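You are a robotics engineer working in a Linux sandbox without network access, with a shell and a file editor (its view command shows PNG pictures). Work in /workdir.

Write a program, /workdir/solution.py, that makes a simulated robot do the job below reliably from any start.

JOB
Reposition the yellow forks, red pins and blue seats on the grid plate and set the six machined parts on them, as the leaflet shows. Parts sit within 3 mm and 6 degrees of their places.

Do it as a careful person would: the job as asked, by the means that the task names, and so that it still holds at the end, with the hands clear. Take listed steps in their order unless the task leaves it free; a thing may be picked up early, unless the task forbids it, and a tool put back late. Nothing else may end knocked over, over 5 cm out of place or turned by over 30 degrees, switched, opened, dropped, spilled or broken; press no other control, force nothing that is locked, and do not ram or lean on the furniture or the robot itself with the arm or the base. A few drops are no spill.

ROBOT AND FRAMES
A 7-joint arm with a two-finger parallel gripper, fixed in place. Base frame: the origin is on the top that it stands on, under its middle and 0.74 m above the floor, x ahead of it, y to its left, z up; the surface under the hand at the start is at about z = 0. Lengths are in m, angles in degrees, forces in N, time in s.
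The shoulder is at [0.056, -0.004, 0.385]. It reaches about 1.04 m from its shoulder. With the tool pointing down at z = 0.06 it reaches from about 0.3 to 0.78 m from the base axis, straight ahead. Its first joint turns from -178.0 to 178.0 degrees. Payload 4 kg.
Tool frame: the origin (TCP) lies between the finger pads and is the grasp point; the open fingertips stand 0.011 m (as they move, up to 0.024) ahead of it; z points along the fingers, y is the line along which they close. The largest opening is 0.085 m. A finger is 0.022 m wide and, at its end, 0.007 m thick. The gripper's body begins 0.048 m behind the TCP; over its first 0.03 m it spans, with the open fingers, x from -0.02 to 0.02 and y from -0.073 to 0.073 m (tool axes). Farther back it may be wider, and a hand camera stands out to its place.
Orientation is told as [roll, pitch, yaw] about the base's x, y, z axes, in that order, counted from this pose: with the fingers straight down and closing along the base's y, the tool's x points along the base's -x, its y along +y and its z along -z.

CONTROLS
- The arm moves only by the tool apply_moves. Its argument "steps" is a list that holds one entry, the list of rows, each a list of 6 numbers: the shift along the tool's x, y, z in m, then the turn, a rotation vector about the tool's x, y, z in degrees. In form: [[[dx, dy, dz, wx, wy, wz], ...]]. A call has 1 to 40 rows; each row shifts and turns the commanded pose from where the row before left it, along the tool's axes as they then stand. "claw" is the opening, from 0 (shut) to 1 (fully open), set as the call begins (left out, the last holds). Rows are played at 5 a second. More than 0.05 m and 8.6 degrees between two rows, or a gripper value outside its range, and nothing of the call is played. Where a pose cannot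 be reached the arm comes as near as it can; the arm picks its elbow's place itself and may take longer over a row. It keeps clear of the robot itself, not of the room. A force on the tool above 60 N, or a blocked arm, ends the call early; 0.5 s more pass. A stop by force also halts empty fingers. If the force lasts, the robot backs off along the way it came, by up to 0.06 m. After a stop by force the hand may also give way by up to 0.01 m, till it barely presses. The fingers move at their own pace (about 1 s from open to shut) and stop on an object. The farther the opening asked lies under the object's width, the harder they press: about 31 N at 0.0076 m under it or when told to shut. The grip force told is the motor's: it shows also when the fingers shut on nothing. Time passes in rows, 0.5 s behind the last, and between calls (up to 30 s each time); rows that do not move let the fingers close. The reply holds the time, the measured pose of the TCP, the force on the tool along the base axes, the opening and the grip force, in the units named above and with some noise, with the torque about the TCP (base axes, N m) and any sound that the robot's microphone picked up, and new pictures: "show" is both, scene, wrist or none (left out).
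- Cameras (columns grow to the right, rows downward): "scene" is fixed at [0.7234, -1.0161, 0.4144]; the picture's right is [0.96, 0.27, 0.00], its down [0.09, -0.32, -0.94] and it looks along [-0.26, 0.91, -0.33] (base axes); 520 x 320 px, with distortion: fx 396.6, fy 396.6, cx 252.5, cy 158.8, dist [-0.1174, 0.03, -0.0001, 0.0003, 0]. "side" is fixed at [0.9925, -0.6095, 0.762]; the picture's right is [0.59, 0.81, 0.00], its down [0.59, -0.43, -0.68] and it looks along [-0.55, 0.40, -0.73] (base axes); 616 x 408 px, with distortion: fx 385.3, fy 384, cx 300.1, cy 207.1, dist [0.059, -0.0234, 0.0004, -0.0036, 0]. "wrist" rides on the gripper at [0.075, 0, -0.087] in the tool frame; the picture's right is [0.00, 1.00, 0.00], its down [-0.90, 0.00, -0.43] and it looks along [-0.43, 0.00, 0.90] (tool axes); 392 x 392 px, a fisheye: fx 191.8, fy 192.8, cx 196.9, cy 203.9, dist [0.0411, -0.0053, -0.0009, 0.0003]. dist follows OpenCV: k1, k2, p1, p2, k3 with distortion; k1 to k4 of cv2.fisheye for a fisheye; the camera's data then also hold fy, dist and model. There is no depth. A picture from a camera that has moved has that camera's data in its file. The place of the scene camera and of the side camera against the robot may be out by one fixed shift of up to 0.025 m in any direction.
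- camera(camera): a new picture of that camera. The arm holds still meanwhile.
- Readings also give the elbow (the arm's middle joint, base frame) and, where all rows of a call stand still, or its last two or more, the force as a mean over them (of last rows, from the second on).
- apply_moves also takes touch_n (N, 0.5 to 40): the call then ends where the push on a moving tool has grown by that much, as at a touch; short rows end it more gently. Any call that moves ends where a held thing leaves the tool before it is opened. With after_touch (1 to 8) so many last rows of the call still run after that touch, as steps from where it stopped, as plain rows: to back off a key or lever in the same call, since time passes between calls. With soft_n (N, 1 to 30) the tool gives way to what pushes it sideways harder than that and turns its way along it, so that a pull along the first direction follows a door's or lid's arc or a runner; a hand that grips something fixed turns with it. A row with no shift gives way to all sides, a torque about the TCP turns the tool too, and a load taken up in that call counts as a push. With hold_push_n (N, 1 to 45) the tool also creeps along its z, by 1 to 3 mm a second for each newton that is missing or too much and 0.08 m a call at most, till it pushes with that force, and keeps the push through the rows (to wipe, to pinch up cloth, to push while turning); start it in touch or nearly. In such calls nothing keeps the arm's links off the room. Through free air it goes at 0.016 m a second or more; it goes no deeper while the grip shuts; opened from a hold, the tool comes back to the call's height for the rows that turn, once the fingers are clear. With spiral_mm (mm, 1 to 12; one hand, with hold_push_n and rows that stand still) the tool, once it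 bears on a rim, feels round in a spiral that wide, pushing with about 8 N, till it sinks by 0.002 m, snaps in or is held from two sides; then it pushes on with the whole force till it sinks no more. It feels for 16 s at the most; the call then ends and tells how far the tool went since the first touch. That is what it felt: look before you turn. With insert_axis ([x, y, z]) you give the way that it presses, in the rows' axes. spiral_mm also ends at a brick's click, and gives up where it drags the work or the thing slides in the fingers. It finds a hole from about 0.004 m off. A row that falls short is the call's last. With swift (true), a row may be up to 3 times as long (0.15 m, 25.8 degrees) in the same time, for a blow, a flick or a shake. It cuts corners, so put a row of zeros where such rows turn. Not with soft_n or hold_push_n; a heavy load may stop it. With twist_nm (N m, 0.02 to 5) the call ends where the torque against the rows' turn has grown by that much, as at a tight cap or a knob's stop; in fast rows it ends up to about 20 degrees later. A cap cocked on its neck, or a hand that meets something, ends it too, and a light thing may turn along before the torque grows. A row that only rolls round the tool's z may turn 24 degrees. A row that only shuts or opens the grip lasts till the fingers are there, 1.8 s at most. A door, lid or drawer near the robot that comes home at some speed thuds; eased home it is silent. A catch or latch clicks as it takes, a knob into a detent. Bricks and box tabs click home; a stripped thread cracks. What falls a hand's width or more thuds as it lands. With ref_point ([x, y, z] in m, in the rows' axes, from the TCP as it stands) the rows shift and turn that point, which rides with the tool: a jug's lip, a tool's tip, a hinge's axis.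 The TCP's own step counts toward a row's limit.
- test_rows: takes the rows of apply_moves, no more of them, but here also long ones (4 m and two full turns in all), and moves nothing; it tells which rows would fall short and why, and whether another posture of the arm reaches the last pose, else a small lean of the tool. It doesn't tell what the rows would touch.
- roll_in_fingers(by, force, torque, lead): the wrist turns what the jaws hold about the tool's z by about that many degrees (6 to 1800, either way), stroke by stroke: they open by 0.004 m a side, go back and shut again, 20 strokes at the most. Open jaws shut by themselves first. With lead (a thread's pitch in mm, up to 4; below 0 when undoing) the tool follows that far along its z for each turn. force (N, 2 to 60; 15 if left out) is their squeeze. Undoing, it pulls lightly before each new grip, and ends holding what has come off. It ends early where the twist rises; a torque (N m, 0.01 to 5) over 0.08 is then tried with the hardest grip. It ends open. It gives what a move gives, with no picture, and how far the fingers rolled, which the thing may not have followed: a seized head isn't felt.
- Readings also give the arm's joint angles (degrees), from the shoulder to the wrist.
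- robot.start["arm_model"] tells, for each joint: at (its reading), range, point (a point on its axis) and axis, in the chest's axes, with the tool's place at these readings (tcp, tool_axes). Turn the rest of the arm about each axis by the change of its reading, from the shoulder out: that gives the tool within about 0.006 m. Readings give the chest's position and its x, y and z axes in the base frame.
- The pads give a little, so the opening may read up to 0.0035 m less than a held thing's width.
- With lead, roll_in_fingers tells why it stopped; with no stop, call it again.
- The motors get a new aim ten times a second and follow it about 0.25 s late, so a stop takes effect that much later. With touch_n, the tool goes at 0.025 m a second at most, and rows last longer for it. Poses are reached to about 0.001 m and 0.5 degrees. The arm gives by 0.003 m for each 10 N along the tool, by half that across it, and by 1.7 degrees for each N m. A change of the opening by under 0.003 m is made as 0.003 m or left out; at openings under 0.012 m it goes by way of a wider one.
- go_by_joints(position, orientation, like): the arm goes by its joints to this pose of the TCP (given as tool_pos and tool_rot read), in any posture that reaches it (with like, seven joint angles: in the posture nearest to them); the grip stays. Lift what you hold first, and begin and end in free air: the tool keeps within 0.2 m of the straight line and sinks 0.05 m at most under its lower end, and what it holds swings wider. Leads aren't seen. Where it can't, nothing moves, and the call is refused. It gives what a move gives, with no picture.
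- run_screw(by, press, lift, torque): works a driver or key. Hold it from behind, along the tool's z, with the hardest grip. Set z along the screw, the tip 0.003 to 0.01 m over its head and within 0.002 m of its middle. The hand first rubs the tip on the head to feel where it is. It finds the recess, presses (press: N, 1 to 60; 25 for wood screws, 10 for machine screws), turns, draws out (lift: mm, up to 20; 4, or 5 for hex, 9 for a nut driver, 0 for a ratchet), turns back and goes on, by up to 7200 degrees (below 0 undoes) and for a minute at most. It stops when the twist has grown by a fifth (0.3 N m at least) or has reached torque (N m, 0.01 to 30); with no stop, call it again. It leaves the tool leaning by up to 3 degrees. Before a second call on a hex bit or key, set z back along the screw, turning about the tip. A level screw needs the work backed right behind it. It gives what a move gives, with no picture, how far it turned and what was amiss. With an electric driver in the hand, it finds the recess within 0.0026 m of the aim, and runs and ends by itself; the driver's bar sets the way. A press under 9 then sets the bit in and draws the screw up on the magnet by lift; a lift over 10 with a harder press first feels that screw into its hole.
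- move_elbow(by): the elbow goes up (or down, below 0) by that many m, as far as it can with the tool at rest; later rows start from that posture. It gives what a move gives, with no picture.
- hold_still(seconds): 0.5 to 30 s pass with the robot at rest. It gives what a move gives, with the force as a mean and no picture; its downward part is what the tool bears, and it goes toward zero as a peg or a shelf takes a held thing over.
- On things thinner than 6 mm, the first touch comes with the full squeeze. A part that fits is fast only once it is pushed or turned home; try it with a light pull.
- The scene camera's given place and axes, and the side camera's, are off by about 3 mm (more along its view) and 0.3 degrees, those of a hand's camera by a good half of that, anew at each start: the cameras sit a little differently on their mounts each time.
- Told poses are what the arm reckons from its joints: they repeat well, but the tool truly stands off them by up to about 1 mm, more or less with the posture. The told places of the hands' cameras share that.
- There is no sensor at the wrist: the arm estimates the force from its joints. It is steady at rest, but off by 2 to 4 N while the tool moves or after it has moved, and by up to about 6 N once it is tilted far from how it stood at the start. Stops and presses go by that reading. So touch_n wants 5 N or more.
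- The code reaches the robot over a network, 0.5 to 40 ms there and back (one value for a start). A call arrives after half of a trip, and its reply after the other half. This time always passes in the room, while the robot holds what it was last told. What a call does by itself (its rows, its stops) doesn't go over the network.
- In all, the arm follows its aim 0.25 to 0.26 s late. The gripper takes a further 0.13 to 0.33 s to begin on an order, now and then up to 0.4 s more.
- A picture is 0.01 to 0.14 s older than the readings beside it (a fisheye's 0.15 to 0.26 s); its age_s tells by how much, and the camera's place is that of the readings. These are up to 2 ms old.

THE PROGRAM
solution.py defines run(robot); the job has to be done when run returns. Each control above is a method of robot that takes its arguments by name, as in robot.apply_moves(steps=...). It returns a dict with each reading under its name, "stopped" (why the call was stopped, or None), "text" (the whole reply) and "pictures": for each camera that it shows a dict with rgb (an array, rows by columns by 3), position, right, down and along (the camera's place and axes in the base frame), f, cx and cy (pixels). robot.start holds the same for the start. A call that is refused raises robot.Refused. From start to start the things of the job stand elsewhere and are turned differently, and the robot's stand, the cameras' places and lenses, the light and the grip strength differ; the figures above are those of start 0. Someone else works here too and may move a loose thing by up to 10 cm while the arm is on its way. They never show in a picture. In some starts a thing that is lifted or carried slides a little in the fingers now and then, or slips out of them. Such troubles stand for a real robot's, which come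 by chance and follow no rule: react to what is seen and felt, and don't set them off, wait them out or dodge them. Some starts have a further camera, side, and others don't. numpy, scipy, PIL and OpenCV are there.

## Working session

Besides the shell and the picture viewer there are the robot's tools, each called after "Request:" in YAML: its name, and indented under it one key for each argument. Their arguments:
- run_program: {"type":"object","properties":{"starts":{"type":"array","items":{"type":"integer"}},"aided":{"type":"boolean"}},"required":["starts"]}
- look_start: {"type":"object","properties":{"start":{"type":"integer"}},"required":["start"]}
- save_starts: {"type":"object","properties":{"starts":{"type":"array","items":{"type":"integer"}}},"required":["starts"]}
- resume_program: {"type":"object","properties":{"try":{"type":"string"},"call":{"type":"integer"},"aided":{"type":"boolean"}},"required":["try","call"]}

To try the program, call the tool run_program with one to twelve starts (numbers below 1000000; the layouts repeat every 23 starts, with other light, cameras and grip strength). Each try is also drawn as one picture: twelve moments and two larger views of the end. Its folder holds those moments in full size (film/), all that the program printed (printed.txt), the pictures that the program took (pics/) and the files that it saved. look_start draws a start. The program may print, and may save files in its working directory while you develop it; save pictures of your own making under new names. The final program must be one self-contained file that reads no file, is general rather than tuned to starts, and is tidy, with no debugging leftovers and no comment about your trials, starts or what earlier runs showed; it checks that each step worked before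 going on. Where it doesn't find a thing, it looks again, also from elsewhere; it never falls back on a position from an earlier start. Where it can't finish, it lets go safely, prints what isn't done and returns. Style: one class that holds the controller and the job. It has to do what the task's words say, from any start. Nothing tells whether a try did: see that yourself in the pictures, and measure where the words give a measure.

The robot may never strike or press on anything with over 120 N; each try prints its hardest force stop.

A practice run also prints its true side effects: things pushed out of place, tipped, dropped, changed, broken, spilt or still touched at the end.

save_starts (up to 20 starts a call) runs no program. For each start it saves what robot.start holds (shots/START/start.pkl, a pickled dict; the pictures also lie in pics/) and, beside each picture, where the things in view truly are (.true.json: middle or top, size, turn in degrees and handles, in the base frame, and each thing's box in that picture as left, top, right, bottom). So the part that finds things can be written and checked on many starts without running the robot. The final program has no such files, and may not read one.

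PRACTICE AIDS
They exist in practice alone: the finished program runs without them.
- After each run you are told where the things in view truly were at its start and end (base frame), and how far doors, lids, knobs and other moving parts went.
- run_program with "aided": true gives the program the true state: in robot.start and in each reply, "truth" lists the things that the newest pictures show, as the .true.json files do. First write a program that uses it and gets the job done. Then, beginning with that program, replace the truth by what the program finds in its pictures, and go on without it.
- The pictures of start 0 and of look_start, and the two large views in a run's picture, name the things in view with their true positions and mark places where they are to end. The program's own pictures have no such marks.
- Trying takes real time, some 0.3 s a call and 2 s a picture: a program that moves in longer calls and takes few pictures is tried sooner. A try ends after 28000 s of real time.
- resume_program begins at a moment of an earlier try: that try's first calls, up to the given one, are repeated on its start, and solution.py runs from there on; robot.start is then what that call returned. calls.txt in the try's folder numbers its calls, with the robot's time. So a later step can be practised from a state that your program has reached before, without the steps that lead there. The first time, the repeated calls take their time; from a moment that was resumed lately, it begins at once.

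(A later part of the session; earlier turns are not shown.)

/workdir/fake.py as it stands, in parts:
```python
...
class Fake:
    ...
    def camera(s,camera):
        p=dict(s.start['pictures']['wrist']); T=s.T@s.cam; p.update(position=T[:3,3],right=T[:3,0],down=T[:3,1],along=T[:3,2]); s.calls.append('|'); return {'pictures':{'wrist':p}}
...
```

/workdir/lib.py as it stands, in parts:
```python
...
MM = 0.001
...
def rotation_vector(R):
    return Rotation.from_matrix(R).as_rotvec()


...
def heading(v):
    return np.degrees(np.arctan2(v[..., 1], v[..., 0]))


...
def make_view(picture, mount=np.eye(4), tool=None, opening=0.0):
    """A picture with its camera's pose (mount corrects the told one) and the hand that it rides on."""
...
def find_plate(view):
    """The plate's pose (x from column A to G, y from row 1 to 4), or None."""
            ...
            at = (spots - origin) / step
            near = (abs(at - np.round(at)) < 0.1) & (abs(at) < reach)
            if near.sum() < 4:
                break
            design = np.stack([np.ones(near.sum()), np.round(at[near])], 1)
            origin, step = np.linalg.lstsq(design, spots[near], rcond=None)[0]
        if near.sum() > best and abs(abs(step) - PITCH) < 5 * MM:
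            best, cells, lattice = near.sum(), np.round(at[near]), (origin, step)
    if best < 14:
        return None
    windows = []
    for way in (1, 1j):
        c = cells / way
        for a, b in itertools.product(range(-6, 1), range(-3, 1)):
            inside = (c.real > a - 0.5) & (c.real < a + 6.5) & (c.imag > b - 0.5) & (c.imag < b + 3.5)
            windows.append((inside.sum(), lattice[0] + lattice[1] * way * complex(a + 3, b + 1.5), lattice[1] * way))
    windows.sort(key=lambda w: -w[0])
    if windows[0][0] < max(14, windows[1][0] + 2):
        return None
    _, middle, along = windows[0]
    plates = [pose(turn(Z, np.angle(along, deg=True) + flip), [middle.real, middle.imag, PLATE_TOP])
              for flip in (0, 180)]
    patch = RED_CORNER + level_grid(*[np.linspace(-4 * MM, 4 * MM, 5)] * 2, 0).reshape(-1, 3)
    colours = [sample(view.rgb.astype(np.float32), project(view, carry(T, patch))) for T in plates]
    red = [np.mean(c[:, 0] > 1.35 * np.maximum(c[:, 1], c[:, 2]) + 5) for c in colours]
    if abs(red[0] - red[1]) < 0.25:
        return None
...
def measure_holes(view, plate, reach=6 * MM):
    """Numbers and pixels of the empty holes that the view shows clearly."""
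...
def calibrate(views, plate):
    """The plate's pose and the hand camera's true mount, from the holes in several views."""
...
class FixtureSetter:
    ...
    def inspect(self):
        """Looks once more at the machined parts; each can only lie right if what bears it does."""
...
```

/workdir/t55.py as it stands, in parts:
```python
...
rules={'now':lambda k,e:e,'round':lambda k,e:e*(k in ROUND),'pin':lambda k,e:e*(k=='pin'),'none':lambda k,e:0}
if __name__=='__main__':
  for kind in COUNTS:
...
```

View /workdir/v/a.png

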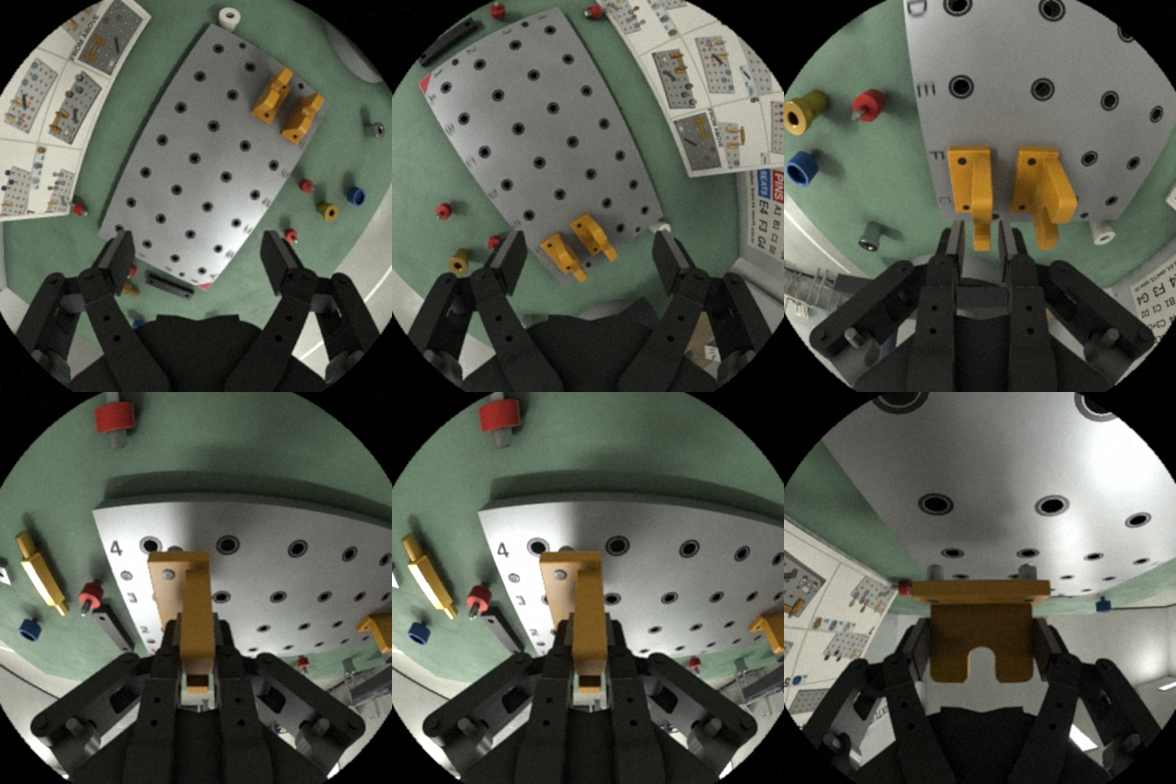

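```bash
cd /workdir && export OMP_NUM_THREADS=1 OPENBLAS_NUM_THREADS=1 && cat src/c_cam.py && cat > t80.py <<'E'
import sys, json
from lib import *
import lib
np.set_printoptions(precision=4,suppress=True)
run=sys.argv[1]
import glob
fs=sorted(glob.glob(f'runs/{run}/pics/*_wrist.png'),key=lambda f:int(f.split('/')[-1].split('_')[0]))
def load(f):
    js=json.load(open(f[:-3]+'json')); js['rgb']=cv2.imread(f)[...,::-1]; return js
for name in ('wrist','side','scene'):
    try: T=find_plate(make_view(load(f'runs/{run}/pics/000_{name}.png')))
    except FileNotFoundError: continue
    print(name, None if T is None else (T[:3,3],heading(T[:3,0])))
views=[make_view(load(f)) for f in fs[1:8]]
ps=[find_plate(v) for v in views]
for T in ps: print(None if T is None else (T[:3,3],heading(T[:3,0])))
p=next(T for T in ps if T is not None)
print([len(measure_holes(v,p,10*MM)[0]) for v in views])
P,M=calibrate(views,p); print(P[:3,3],heading(P[:3,0]),M[:3,3],np.degrees(rotation_vector(M[:3,:3])))
E
python3 t80.py 042_start92001; python3 t80.py 042_start483001
```

```text
# ---------------------------------------------------------------- pictures

def make_view(picture, mount=np.eye(4), tool=None, opening=0.0):
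    """A picture with its camera's pose (mount corrects the told one) and the hand that it rides on."""
    u, _, vt = np.linalg.svd(np.stack([picture[k] for k in ("right", "down", "along")], 1))
    told = pose(u @ vt, picture["position"])
    return Record(rgb=np.asarray(picture["rgb"])[..., :3], told=told, T=told @ mount, tool=tool, opening=opening,
                  plate=None, f=np.array([picture["f"], picture.get("fy", picture["f"])]),
                  c=np.array([picture["cx"], picture["cy"]]),
                  dist=np.array(picture.get("dist", np.zeros(5)), float),
                  fisheye=picture.get("model") == "fisheye")


def project(view, points):
    x = (np.asarray(points) - view.T[:3, 3]) @ view.T[:3, :3]
    k = view.dist
    if view.fisheye:
        r = np.hypot(x[..., 0], x[..., 1]) + 1e-12
        a = np.arctan2(r, x[..., 2])
        s = np.minimum(a * a, 3.0)
        gain = a * (1 + s * (k[0] + s * (k[1] + s * (k[2] + s * k[3])))) / r
    else:
        depth = np.maximum(x[..., 2], 1e-3)
        s = np.minimum((x[..., 0] ** 2 + x[..., 1] ** 2) / depth ** 2, 1.5)
        gain = (1 + s * (k[0] + s * k[1])) / depth
    return x[..., :2] * gain[..., None] * view.f + view.c


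def rays(view, pixels):
    """Unit directions, in the base frame, in which the pixels look."""
    d = (np.asarray(pixels, float) - view.c) / view.f
    seen = np.linalg.norm(d, axis=-1) + 1e-12
    k, a = view.dist, seen
    for _ in range(6):
        s = a * a
        a = seen / (1 + s * (k[0] + s * (k[1] + (s * (k[2] + s * k[3]) if view.fisheye else 0))))
    a = a if view.fisheye else np.arctan(a)
    local = np.concatenate([d * (np.sin(a) / seen)[..., None], np.cos(a)[..., None]], -1)
    return local @ view.T[:3, :3].T


def on_level(view, pixels, z):
    """Where the pixels' rays meet the level z (far off if they never do)."""
    d = rays(view, pixels)
    return view.T[:3, 3] + d * ((z - view.T[2, 3]) / np.minimum(d[..., 2], -1e-3))[..., None]


def sample(image, pixels, border=0.0):
    """The image's values at the pixels (any shape x 2), interpolated."""
    flat = np.clip(np.asarray(pixels, np.float32).reshape(-1, 2), -9, 4000)
    count = len(flat)
    flat = np.concatenate([flat, np.zeros((1024 - count % 1024, 2), np.float32)]).reshape(-1, 1024, 2)
    values = cv2.remap(image, flat, None, cv2.INTER_LINEAR, borderValue=(border,) * 4)
    return values.reshape(-1, *image.shape[2:])[:count].reshape(np.shape(pixels)[:-1] + image.shape[2:])


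def level_grid(xs, ys, z):
    gx, gy = np.meshgrid(xs, ys)
    return np.stack([gx, gy, np.full_like(gx, z)], -1)


wrist None
side (array([ 0.4293, -0.1408,  0.02  ]), np.float64(179.79747216931906))
scene (array([ 0.4292, -0.1441,  0.02  ]), np.float64(179.73873834797905))
None
None
None
None
None
None
None
wrist (array([ 0.4477, -0.1372,  0.02  ]), np.float64(-179.50543502037732))
side (array([ 0.4251, -0.1311,  0.02  ]), np.float64(179.93787292124983))
scene None
(array([ 0.4475, -0.1358,  0.02  ]), np.float64(-179.8691783790808))
None
None
None
None
None
(array([ 0.4537, -0.1356,  0.02  ]), np.float64(179.66589267131621))
[24, 6, 4, 18, 6, 15, 24]
[ 0.4508 -0.1355  0.02  ] -179.94112418646526 [0.0013 0.0014 0.0002] [-0.2338  0.0239 -0.1166]Traceback (most recent call last):
  File "/workdir/t80.py", line 17, in <module>
    p=next(T for T in ps if T is not None)
StopIteration
```

```bash
cd /workdir && export OMP_NUM_THREADS=1 OPENBLAS_NUM_THREADS=1 && cat > t81.py <<'E'
import sys, json, glob, pickle
from lib import *
import lib, inspect
np.set_printoptions(precision=4,suppress=True)
def load(f):
    js=json.load(open(f[:-3]+'json')); js['rgb']=cv2.imread(f)[...,::-1]; return js
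def survey_views(run):
    fs=sorted(glob.glob(f'runs/{run}/pics/*_wrist.png'),key=lambda f:int(f.split('/')[-1].split('_')[0]))
    return [make_view(load(f)) for f in fs[1:8]]
def first_views(run):
    return {n:make_view(load(f)) for n in ('wrist','side','scene') for f in glob.glob(f'runs/{run}/pics/000_{n}.png')}
if __name__=='__main__':
    src=inspect.getsource(find_plate).replace('if best < 14:\n        return None','if best < 14:\n        return f"few{best}"').replace('windows[1][0] + 2):\n        return None','windows[1][0] + 2):\n        return f"amb{windows[0][0]}/{windows[1][0]}"').replace('< 0.25:\n        return None','< 0.25:\n        return f"red{windows[0][0]}"')
    ns=dict(vars(lib)); exec(src,ns); fp=ns['find_plate']
    for d in sorted(glob.glob('runs/04[0-2]_*')):
        run=d.split('/')[1]
        r=[fp(v) for v in list(first_views(run).values())+survey_views(run)]
        r=[x if isinstance(x,str) else 'OK' for x in r]
        print(run.ljust(16),' '.join(x.ljust(8) for x in r[:-7]).ljust(27),'|',' '.join(x.ljust(8) for x in r[-7:]))
E
time python3 t81.py
```

```text
040_start1047    OK       OK       OK        | red28    amb21/21 red21    OK       few9     OK       OK      
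040_start1048    OK       OK       OK        | OK       amb22/21 amb13/13 OK       few10    OK       OK      
040_start1049    OK       OK       amb19/18  | red26    amb17/17 amb12/12 amb21/20 few10    OK       OK      
040_start1050    amb23/23 OK       OK        | OK       OK       few11    amb22/21 few11    amb23/22 OK      
040_start1051    OK       OK       OK        | red27    amb14/13 few11    amb21/20 few10    amb18/18 OK      
040_start1052    OK       OK       OK        | OK       amb19/18 amb13/13 amb23/22 amb18/18 amb16/16 OK      
040_start1053    OK       OK       OK        | OK       few10    few13    amb18/17 amb15/15 amb15/15 OK      
040_start1054    OK       OK       OK        | red26    amb19/18 few13    amb21/20 few6     OK       amb25/24
040_start1055    red27    OK       OK        | OK       amb21/20 amb14/14 amb23/22 few9     amb19/19 OK      
040_start2028    red25    OK       OK        | OK       amb19/18 few12    amb20/20 few10    amb18/18 OK      
040_start2336    OK       OK       OK        | OK       amb22/21 amb13/13 OK       few9     OK       OK      
040_start2344    red26    OK       OK        | OK       amb16/16 few10    OK       few12    amb16/15 OK      
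041_start1056    OK       OK       OK        | OK       amb16/16 few10    amb22/21 few9     amb20/20 OK      
041_start1057    OK       OK       amb26/26  | red26    red20    few10    amb24/23 amb14/14 OK       OK      
041_start137904  OK       OK       OK        | OK       amb18/18 amb15/15 OK       OK       OK       OK      
041_start250337  OK       OK       OK        | OK       amb19/18 amb12/12 amb23/22 amb18/18 amb15/15 OK      
041_start361580  OK       OK       amb22/22  | OK       red22    few13    OK       few9     amb21/21 OK      
041_start472093  OK       OK       few11     | OK       amb17/16 amb13/12 OK       OK       OK       OK      
041_start48211   red27    OK       OK        | OK       red23    few9     amb21/20 amb16/15 OK       OK      
041_start583446  OK       OK       OK        | OK       amb20/19 red21    OK       amb17/17 amb15/15 OK      
041_start694719  OK       OK       OK        | OK       red21    few12    amb22/21 few9     amb21/21 OK      
041_start705262  OK       OK       OK        | red27    amb19/19 amb13/13 amb22/21 few9     amb18/17 OK      
041_start816875  red26    OK       OK        | OK       OK       amb19/18 amb23/22 amb16/15 amb18/18 OK      
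041_start927138  OK       OK       OK        | OK       amb11/11 amb14/14 amb21/20 OK       OK       OK      
042_start115002  OK       OK       red26     | OK       amb20/19 amb12/12 OK       few9     OK       OK      
042_start138006  OK       OK       OK        | OK       few9     few9     amb18/18 amb17/17 amb15/15 OK      
042_start161009  amb23/22 OK       OK        | OK       amb13/12 few13    OK       few9     amb22/22 OK      
042_start184010  amb17/16 OK       OK        | red26    amb14/14 few13    OK       few12    amb17/17 OK      
042_start207011  amb19/18 OK       OK        | red27    amb14/14 few11    OK       amb14/14 amb22/22 OK      
042_start460000  OK       OK       OK        | OK       amb13/13 few12    OK       OK       OK       OK      
042_start483001  OK       OK       amb20/19  | OK       few10    amb12/11 amb23/23 few12    amb16/16 OK      
042_start506006  OK       OK       OK        | OK       few10    few5     amb21/20 amb17/17 amb15/15 OK      
042_start529009  OK       OK       OK        | OK       amb12/12 few8     amb18/17 amb19/18 amb22/22 OK      
042_start552010  OK       OK       OK        | OK       amb14/13 amb13/13 amb22/21 few13    amb17/17 OK      
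042_start69000   OK       OK       red25     | OK       amb17/16 amb14/14 OK       OK       OK       OK      
042_start92001   red20    OK       OK        | amb26/25 red24    amb14/14 amb22/21 amb14/14 amb20/19 amb24/24
real	0m34.860s
user	0m31.653s
sys	0m4.576s
```

```bash
cd /workdir && cat runs/042_start483001/printed.txt; grep -n "hold_still" runs/042_start483001/calls.txt; wc -l runs/042_start483001/calls.txt; head -c 600 runs/042_start483001/pics/005_wrist.json; echo; ls runs/042_start483001/film; cat src/x_dbg.py 2>/dev/null | head -80 || cat x_dbg.py | head -80
```

```text
Trying again: the pin slipped.
Trying again: the seat slipped.
Trying again: the arm was stopped on its way.
All is in place.
116:116 254.5 s hold_still
230:230 471.8 s hold_still
326:326 642.5 s hold_still
416 runs/042_start483001/calls.txt
{"position": [0.4472, -0.0657, 0.3125], "right": [0.5003, 0.8227, -0.2699], "down": [0.8242, -0.357, 0.4395], "along": [0.2652, -0.4423, -0.8567], "f": 191.8, "cx": 196.9, "cy": 203.9, "fy": 192.8, "dist": [0.0411, -0.0053, -0.0009, 0.0003], "model": "fisheye", "age_s": 0.211}
00_0s.png
01_34s.png
02_87s.png
03_113s.png
04_145s.png
05_191s.png
06_254s.png
07_320s.png
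08_402s.png
09_498s.png
10_652s.png
11_784s.png
```

View /workdir/runs/042_start483001/film.png

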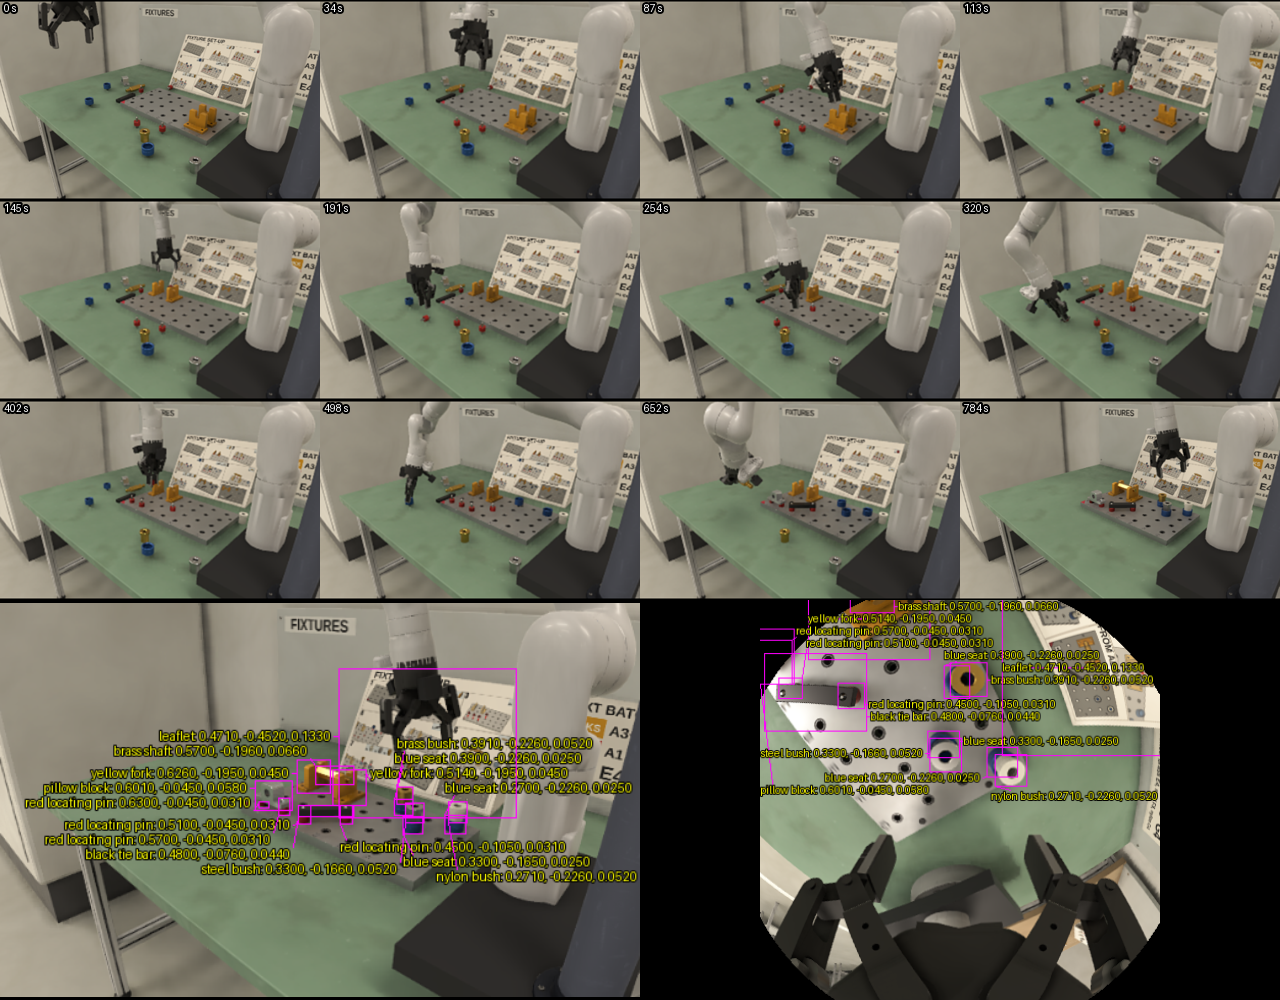

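```bash
cd /workdir && sed -n 312,340p runs/042_start483001/calls.txt; cat build.py; ls *.py | tr '\n' ' '
```

```text
312 619.7 s go_by_joints
313 624.4 s go_by_joints
314 625.9 s apply_moves
315 626.0 s camera
316 628.5 s apply_moves
317 630.0 s apply_moves
318 631.4 s apply_moves
319 632.4 s apply_moves
320 633.6 s apply_moves
321 635.6 s go_by_joints
322 637.3 s go_by_joints
323 639.0 s go_by_joints
324 639.8 s go_by_joints
325 640.9 s apply_moves
326 642.5 s hold_still
327 644.1 s apply_moves
328 645.9 s apply_moves
329 647.8 s apply_moves
330 652.4 s go_by_joints
331 654.3 s apply_moves
332 657.3 s apply_moves
333 658.0 s apply_moves
334 659.1 s apply_moves
335 661.0 s apply_moves
336 661.0 s camera
337 663.4 s apply_moves
338 667.0 s go_by_joints
339 670.6 s go_by_joints
340 672.1 s apply_moves
import glob,sys
src=''.join(open(f).read() for f in sorted(glob.glob('/workdir/src/*.py')))
open('/workdir/lib.py','w').write(src)
if len(sys.argv)>1:
    extra=open(sys.argv[1]).read() if sys.argv[1]!='final' else ''
    open('/workdir/solution.py','w').write(src.rstrip('\n')+'\n'+('\n\n'+extra if extra else ''))
base_ex.py build.py cal.py dims.py e1.py ed.py fake.py jl.py kin0.py lg.py lib.py m2.py m3.py m4.py m5.py mont.py ov.py pv.py solution.py sumup.py sv.py t1.py t10.py t11.py t12.py t13.py t14.py t15.py t16.py t17.py t18.py t19.py t2.py t20.py t21.py t22.py t23.py t24.py t25.py t26.py t27.py t28.py t29.py t3.py t30.py t31.py t32.py t33.py t34.py t35.py t36.py t37.py t38.py t39.py t4.py t40.py t41.py t42.py t43.py t44.py t44h.py t45.py t46.py t47.py t48.py t49.py t5.py t50.py t51.py t52.py t53.py t54.py t55.py t56.py t57.py t58.py t59.py t6.py t60.py t61.py t62.py t63.py t64.py t65.py t66.py t67.py t68.py t69.py t7.py t70.py t71.py t72.py t8.py t80.py t81.py t9.py tidy.py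 truth.py vx.py x_blind.py x_dbg.py x_drop.py x_exp.py x_part.py x_q.py x_shaft.py x_survey.py 
```

```bash
cd /workdir && cat > solution.py <<'E'
def run(robot):
    print(robot.start["text"])
    print(robot.camera(camera="scene")["text"][:100])
E
```

```text
(no output)
```

Request:
resume_program:
  try: "042_start483001"
  call: 324

```text
start 483001: the program ran to its end; ended at 640 s after 1 calls; force stops 0; side effects: fx shaft is still touched; picture: runs/043_start483001/film.png
truly, at the start (base frame, m): yellow fork middle [0.3, -0.049, 0.045], turned 180.0 degrees; yellow fork middle [0.3, -0.109, 0.045], turned 180.0 degrees; red locating pin middle [0.706, -0.17, 0.024], turned 17.0 degrees; red locating pin middle [0.477, 0.065, 0.024], turned 94.0 degrees; red locating pin middle [0.384, 0.031, 0.024], turned 28.0 degrees; red locating pin middle [0.644, -0.323, 0.012], turned 0.0 degrees; blue seat middle [0.876, -0.087, 0.018], turned -148.0 degrees; blue seat middle [0.77, 0.085, 0.018], turned 151.0 degrees; blue seat middle [0.332, 0.154, 0.018], turned 172.0 degrees; brass shaft middle [0.769, -0.189, 0.012], turned -94.0 degrees; pillow block middle [0.882, -0.211, 0.022], turned 157.0 degrees; black tie bar middle [0.713, -0.077, 0.008], turned 94.0 degrees; brass bush middle [0.396, 0.105, 0.02], turned 91.0 degrees; steel bush middle [0.189, 0.115, 0.02], turned 44.0 degrees; nylon bush middle [0.21, -0.239, 0.02], turned 143.0 degrees
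truly, at the end (base frame, m): yellow fork middle [0.626, -0.196, 0.045], turned 90.0 degrees; yellow fork middle [0.514, -0.195, 0.045], turned -90.0 degrees; red locating pin middle [0.51, -0.045, 0.031], turned 152.0 degrees; red locating pin middle [0.57, -0.045, 0.031], turned -87.0 degrees; red locating pin middle [0.63, -0.045, 0.031], turned -122.0 degrees; red locating pin middle [0.45, -0.105, 0.031], turned -86.0 degrees; blue seat middle [0.27, -0.226, 0.025], turned 75.0 degrees; blue seat middle [0.33, -0.165, 0.025], turned -135.0 degrees; blue seat middle [0.39, -0.225, 0.025], turned -74.0 degrees; brass shaft middle [0.967, -0.286, 0.115], turned 13.0 degrees; pillow block middle [0.601, -0.045, 0.058], turned 180.0 degrees; black tie bar middle [0.48, -0.076, 0.044], turned -135.0 degrees; brass bush middle [0.396, 0.105, 0.02], turned 91.0 degrees; steel bush middle [0.189, 0.115, 0.02], turned 44.0 degrees; nylon bush middle [0.21, -0.239, 0.02], turned 143.0 degrees
time_s: 640.0
tool_pos: [0.9603, -0.2785, 0.1257]
tool_rot: [-46.5, -41.0, 25.7]
force: [1.7, 1.4, -2.9]
moment: [0.05, 0.28, -0.5]
gripper_width: 0.0277
grasp_force: 43.5
joint angles: [-13.6, 82.7, -7.9, 36.9, -92.9, -20.9, -50.6]
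elbow: [0.4641, -0.1041, 0.439]
chest position: [0.0002, 0.0001, 0.3847]
chest axes: [[1.0, 0.0, -0.0001], [0.0, 1.0, 0.0], [0.0001, 0.0, 1.0]]
stops so far: 1
stopped: the arm was blocked; the commanded pose is now the measured one
taken
```

```bash
cd /workdir && cp cache/solution_040.py solution.py
```

```text
(no output)
```

```bash
cd /workdir && cat src/g_arm.py; ls runs/043_start483001/pics runs/043_start483001/film; rm -f v/a.png; python3 -c "
import cv2,glob,numpy as np
f=sorted(glob.glob('runs/043_start483001/film/*'))[-1]
im=cv2.imread(f); print(im.shape); cv2.imwrite('v/a.png',cv2.resize(im,None,fx=1.5,fy=1.5))"
```

```text
# ---------------------------------------------------------------- arm and hand

SHOULDER = np.array([0.06, 0.0, 0.3848])
UPPER_ARM, ELBOW_OFFSET, FOREARM, WRIST_TO_TCP = 0.4208, 0.0118, 0.3144, 0.3095
HALF_TURN = np.diag([-1.0, -1.0, 1.0])
MAX_OPENING, FAR = 85 * MM, 0.8
SLANTS = np.array([turn(Z, way) @ turn(Y, lean) @ turn(Z, spin) @ DOWN for lean in (0, 18, 34, 48)
                   for way in range(0, 360 if lean else 1, 30) for spin in range(0, 360, 30)])


def forward(q):
    """Tool pose, elbow and wrist for joint angles."""
    upper_arm = turn(Z, q[..., 0]) @ turn(Y, q[..., 1])
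    forearm = upper_arm @ turn(Z, -q[..., 2]) @ turn(Y, q[..., 3])
    elbow = SHOULDER + upper_arm @ [0, -ELBOW_OFFSET, UPPER_ARM]
    wrist = elbow + forearm @ [0, ELBOW_OFFSET, FOREARM]
    R = forearm @ turn(Z, -q[..., 4]) @ turn(Y, q[..., 5]) @ turn(Z, -q[..., 6]) @ HALF_TURN
    return pose(R, wrist + WRIST_TO_TCP * R[..., 2]), elbow, wrist


def postures(T):
    """The two elbow-up postures (n x 2 x 7) for tool poses, and how strained each is."""
    T = T.reshape(-1, 4, 4)
    w = T[:, :3, 3] - WRIST_TO_TCP * T[:, :3, 2] - SHOULDER
    cosine = (np.sum(w * w, 1) - UPPER_ARM ** 2 - FOREARM ** 2) / (2 * UPPER_ARM * FOREARM)
    bend = np.arccos(np.clip(cosine, -1, 1))
    out = np.hypot(w[:, 0], w[:, 1])
    lean = np.arctan2(out, w[:, 2]) - np.arctan2(FOREARM * np.sin(bend), UPPER_ARM + FOREARM * np.cos(bend))
    M = turn(Y, -np.degrees(lean + bend)) @ turn(Z, -heading(w)) @ T[:, :3, :3] @ HALF_TURN
    q = np.degrees(np.stack([np.arctan2(w[:, 1], w[:, 0]), lean, 0 * bend, bend, -np.arctan2(M[:, 1, 2], M[:, 0, 2]),
                             np.arccos(np.clip(M[:, 2, 2], -1, 1)), -np.arctan2(M[:, 2, 1], -M[:, 2, 0])], 1))
    q = np.stack([q, wrap(q * [1, 1, 1, 1, 1, -1, 1] + [0, 0, 0, 0, 180, 0, 180])], 1)
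    a = abs(q)
    spare = np.min([150 - a[..., 0], 120 - a[..., 1], a[..., 3] - 12, 142 - a[..., 3],
                    167 - a[..., 4], 113 - a[..., 5], 167 - a[..., 6]], 0)
    strain = np.clip(1 - spare / 15, 0, 1) + 0.8 * np.clip(1 - a[..., 5] / 22, 0, 1)
    return q, np.where((spare > 0) & (out > 0.12)[:, None], strain, np.inf)


def tip_reach(width):
    """How far the fingertips stand ahead of the TCP at an opening."""
    return 11 * MM + 0.95 * (np.sqrt(0.0571 ** 2 - (width / 2 - 0.0049) ** 2) - 0.043)


def hand_boxes(width):
    """The hand as boxes in the tool frame: two corners and a spacing for points on it."""
    w, tip = width / 2 / MM, tip_reach(width) / MM
    finger = [((-11, w, tip - 6), (11, w + 7.5, tip), 6), ((-11, w, tip - 38), (11, w + 13.5, tip - 6), 8),
              ((-19, w + 2, -50), (19, w + 32, tip - 36), 10), ((-19, 0, -100), (19, max(w + 31, 68), -48), 12)]
    mirrored = [((a[0], -b[1], a[2]), (b[0], -a[1], b[2]), s) for a, b, s in finger]
    body = [((-34, -34, -165), (34, 34, -100), 14), ((-56, -17, -127), (38, 17, -86), 14),
            ((63, -16, -122), (97, 16, -85), 12), ((36, -46, -172), (81, 46, -136), 16)]
    return [(np.array(a) * MM, np.array(b) * MM, s * MM) for a, b, s in finger + mirrored + body]


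@functools.lru_cache(64)
def hand_points(width, boxes=range(12)):
    """Points all over the hand's surface."""
    points = []
    for low, high, spacing in (hand_boxes(width)[k] for k in boxes):
        axes = [np.linspace(a, b, int(np.ceil((b - a) / spacing)) + 1) for a, b in zip(low, high)]
        cells = np.stack(np.meshgrid(*axes), -1).reshape(-1, 3)
        points.append(cells[np.any(np.isclose(cells, low) | np.isclose(cells, high), 1)])
    return np.concatenate(points)


def behind_box(eye, points, low, high):
    """Whether the line from the eye to each point passes through a box."""
    way = points - eye
    way = np.where(abs(way) < 1e-9, 1e-9, way)
    a, b = (low - eye) / way, (high - eye) / way
    enter, leave = np.minimum(a, b).max(-1), np.maximum(a, b).min(-1)
    return (enter < leave) & (enter < 1) & (leave > 0)


# ---------------------------------------------------------------- the room

PLATFORM = np.array([[-0.09, -0.135, 0.068], [0.125, 0.235, 0.1]])
COLUMNS = [((0, 0), 0.115, 0.07), ((-0.05, 0.185), 0.035, 2.0), (SHOULDER[:2], 0.06, 0.45)]
STAND_BOXES = [PLATFORM] + [np.array([[x - r, y - r, 0.07], [x + r, y + r, top]]) for (x, y), r, top in COLUMNS[1:]]
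CELL, MAP_CORNER, MAP_SIZE = 2 * MM, np.array([-0.5, -1.0]), (1000, 900)
MARGINS, FLOOR_GAP = np.array([2, 5, 10, 24]) * MM, 1.2 * MM


def stand_distance(points):
    """How far the points are from the robot's own stand."""
    gap = np.linalg.norm(np.maximum(np.maximum(PLATFORM[0] - points, points - PLATFORM[1]), 0), axis=-1)
    for middle, radius, top in COLUMNS:
        aside = np.hypot(points[..., 0] - middle[0], points[..., 1] - middle[1]) - radius
        gap = np.minimum(gap, np.maximum(aside, points[..., 2] - top))
    return gap


def map_cells(points):
    cells = ((points[..., :2] - MAP_CORNER) / CELL + 0.5).astype(np.int32)
    return np.clip(cells[..., 1], 0, MAP_SIZE[0] - 1), np.clip(cells[..., 0], 0, MAP_SIZE[1] - 1)


def map_grid(z=0.0):
    return level_grid(*[MAP_CORNER[k] + CELL * np.arange(MAP_SIZE[1 - k]) for k in (0, 1)], z)


def widened(heights, by):
    if by > 6 * CELL:
        coarse = cv2.dilate(heights, np.ones((4, 4), np.uint8), anchor=(0, 0))[::4, ::4]
        return np.kron(widened(coarse, by / 4) if by <= 24 * CELL else widened(widened(coarse, by / 8), by / 8),
                       np.ones((4, 4), np.float32))
    return cv2.dilate(heights, cv2.getStructuringElement(cv2.MORPH_ELLIPSE, (2 * round(by / CELL) + 1,) * 2))


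def make_room(floor, walls, solids):
    """Height maps of all that is in the way, with growing margins round it."""
    tops = walls.copy()
    for points in solids:
        np.maximum.at(tops, map_cells(points), points[:, 2].astype(np.float32))
    tops[tops <= 0] = -1
    layers = [np.maximum(widened(floor, min(m, 4 * MM)) + FLOOR_GAP, widened(tops, m) + m) for m in MARGINS[:3]]
    both = np.maximum(tops, floor)
    return Record(floor=floor, tops=both, layers=np.stack(layers, -1).astype(np.float32),
                  transit=widened(both, MARGINS[3]) + MARGINS[3], arm=widened(both, 0.056) + 0.05,
                  to_back=cv2.distanceTransform((walls < 0.5).astype(np.uint8), cv2.DIST_L2, 3) * CELL)


def crowding(room, points):
    """How tightly sets of points (n x m x 3) pass what is in the way: 0 if freely, inf if not at all."""
    under = (room.layers[map_cells(points)] > points[..., 2:]).any(1)
    cost = np.where(under[:, 0], np.inf, under[:, 1] * 1.5 + under[:, 2] * 0.5)
    near = np.isfinite(cost) & (points[..., 0].min(1) < PLATFORM[1, 0] + 0.03)
    gap = stand_distance(points[near]).min(1, initial=1)
    cost[near] += np.where(gap < 5 * MM, np.inf, 2 * np.clip(1 - gap / 0.025, 0, 1))
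    return cost


def arm_crowding(room, q):
    """How tightly the arm's links, in each posture, pass the room and the stand: 0 if freely, inf if not at all."""
    T, elbow, wrist = forward(q)
    flange = carry(T, [0, 0, -0.19])
    points = np.concatenate([np.linspace(a, b, 5, axis=-2) for a, b in ((elbow, wrist), (wrist, flange))], -2)
    cells = map_cells(points)
    clear = ((room.arm[cells] < points[..., 2]) & (stand_distance(points) > 0.06)).all(-1)
    gap = (room.to_back[cells][..., :5] - np.linspace(0.17, 0.09, 5)).min(-1)
    return np.where(clear, np.maximum(-gap, 0) / 0.03, np.inf)


def way_clear(room, qa, qb, points):
    """Whether the hand's points and the arm pass freely as the joints go from qa to qb."""
    q = np.linspace(qa, qb, 2 + int(abs(qb - qa).max() / 2.5))
    at = carry(forward(q)[0], points)
    return bool(np.all(np.maximum(room.transit[map_cells(at)], 0.045) < at[..., 2]) and stand_distance(at).min() > 0.02
                and np.isfinite(arm_crowding(room, q)).all())


def ways_off(T, room, points):
    """Free postures that the hand gets to from a pose by rising, straight or aslant.

    Each comes with a cost, and with whether the joints have room to spare all the way.
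    """
    lifts, fine = np.array([0, 0.025, 0.05, 0.08, 0.12, 0.16, 0.21, 0.27, 0.34]), np.arange(0.008, 0.34, 0.008)
    found = []
    for slant in (0, 0.6, -0.6) + (-2,) * bool(np.hypot(*T[:2, 3]) > FAR):
        way = Z + slant * unit(T[:3, 3] * [1, 1, 0])
        tight = crowding(room, carry(shifted(T, fine[:, None] * way), points))
        blocked = (np.isinf(tight) | (tight > max(tight[0], 1)) & (slant < -1)) & (slant != 0)
        tops = shifted(T, lifts[:, None] * way)
        q, strain = postures(tops)
        # What is dropped from high up and far out may bounce out of reach.
        costs = lifts * (5 + 60 * np.maximum(np.hypot(*tops[:, :2, 3].T) - FAR, 0)) + 1.2 * (slant != 0)
        for k, w in itertools.product(range(np.sum(lifts < fine[blocked].min(initial=1))), (0, 1)):
            if (k == 0 or np.isfinite(strain[k, w]) or 25 < q[k, w, 3] < 144) and abs(q[k, w] - q[0, w]).max() < 100 \
                    and (k or not slant) and way_clear(room, q[k, w], q[k, w], points):
                worst = strain[:k + 1, w].max()
                found.append((costs[k] + min(worst, 1), q[k, w], np.isfinite(worst)))
    return found


def find_route(room, points, starts, ends):
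    """Postures that lead from one of the starts to one of the ends (each with a cost), clear of everything."""
    pairs = sorted(((abs(b - a).max() / 60 + first + second, a, b) for first, a in starts for second, b in ends),
                   key=lambda pair: pair[0])
    for _, a, b in pairs[:60] + pairs[60::5]:
        if way_clear(room, a, b, points):
            return [a, b]
    for (_, a, b), swing in itertools.product(pairs[::len(pairs) // 25 + 1], (0, -25, 25, -50, 50)):
        via = np.array([(a[0] + b[0]) / 2 + swing, 15, 0, 85, *(a[4:] + b[4:]) / 2])
        if way_clear(room, a, via, points) and way_clear(room, via, b, points):
            return [a, via, b]
    return None


runs/043_start483001/film:
00_0s.png
01_34s.png
02_78s.png
03_106s.png
04_137s.png
05_181s.png
06_226s.png
07_288s.png
08_358s.png
09_448s.png
10_554s.png
11_640s.png

runs/043_start483001/pics:
368_scene.json
368_scene.png
(400, 640, 3)
```

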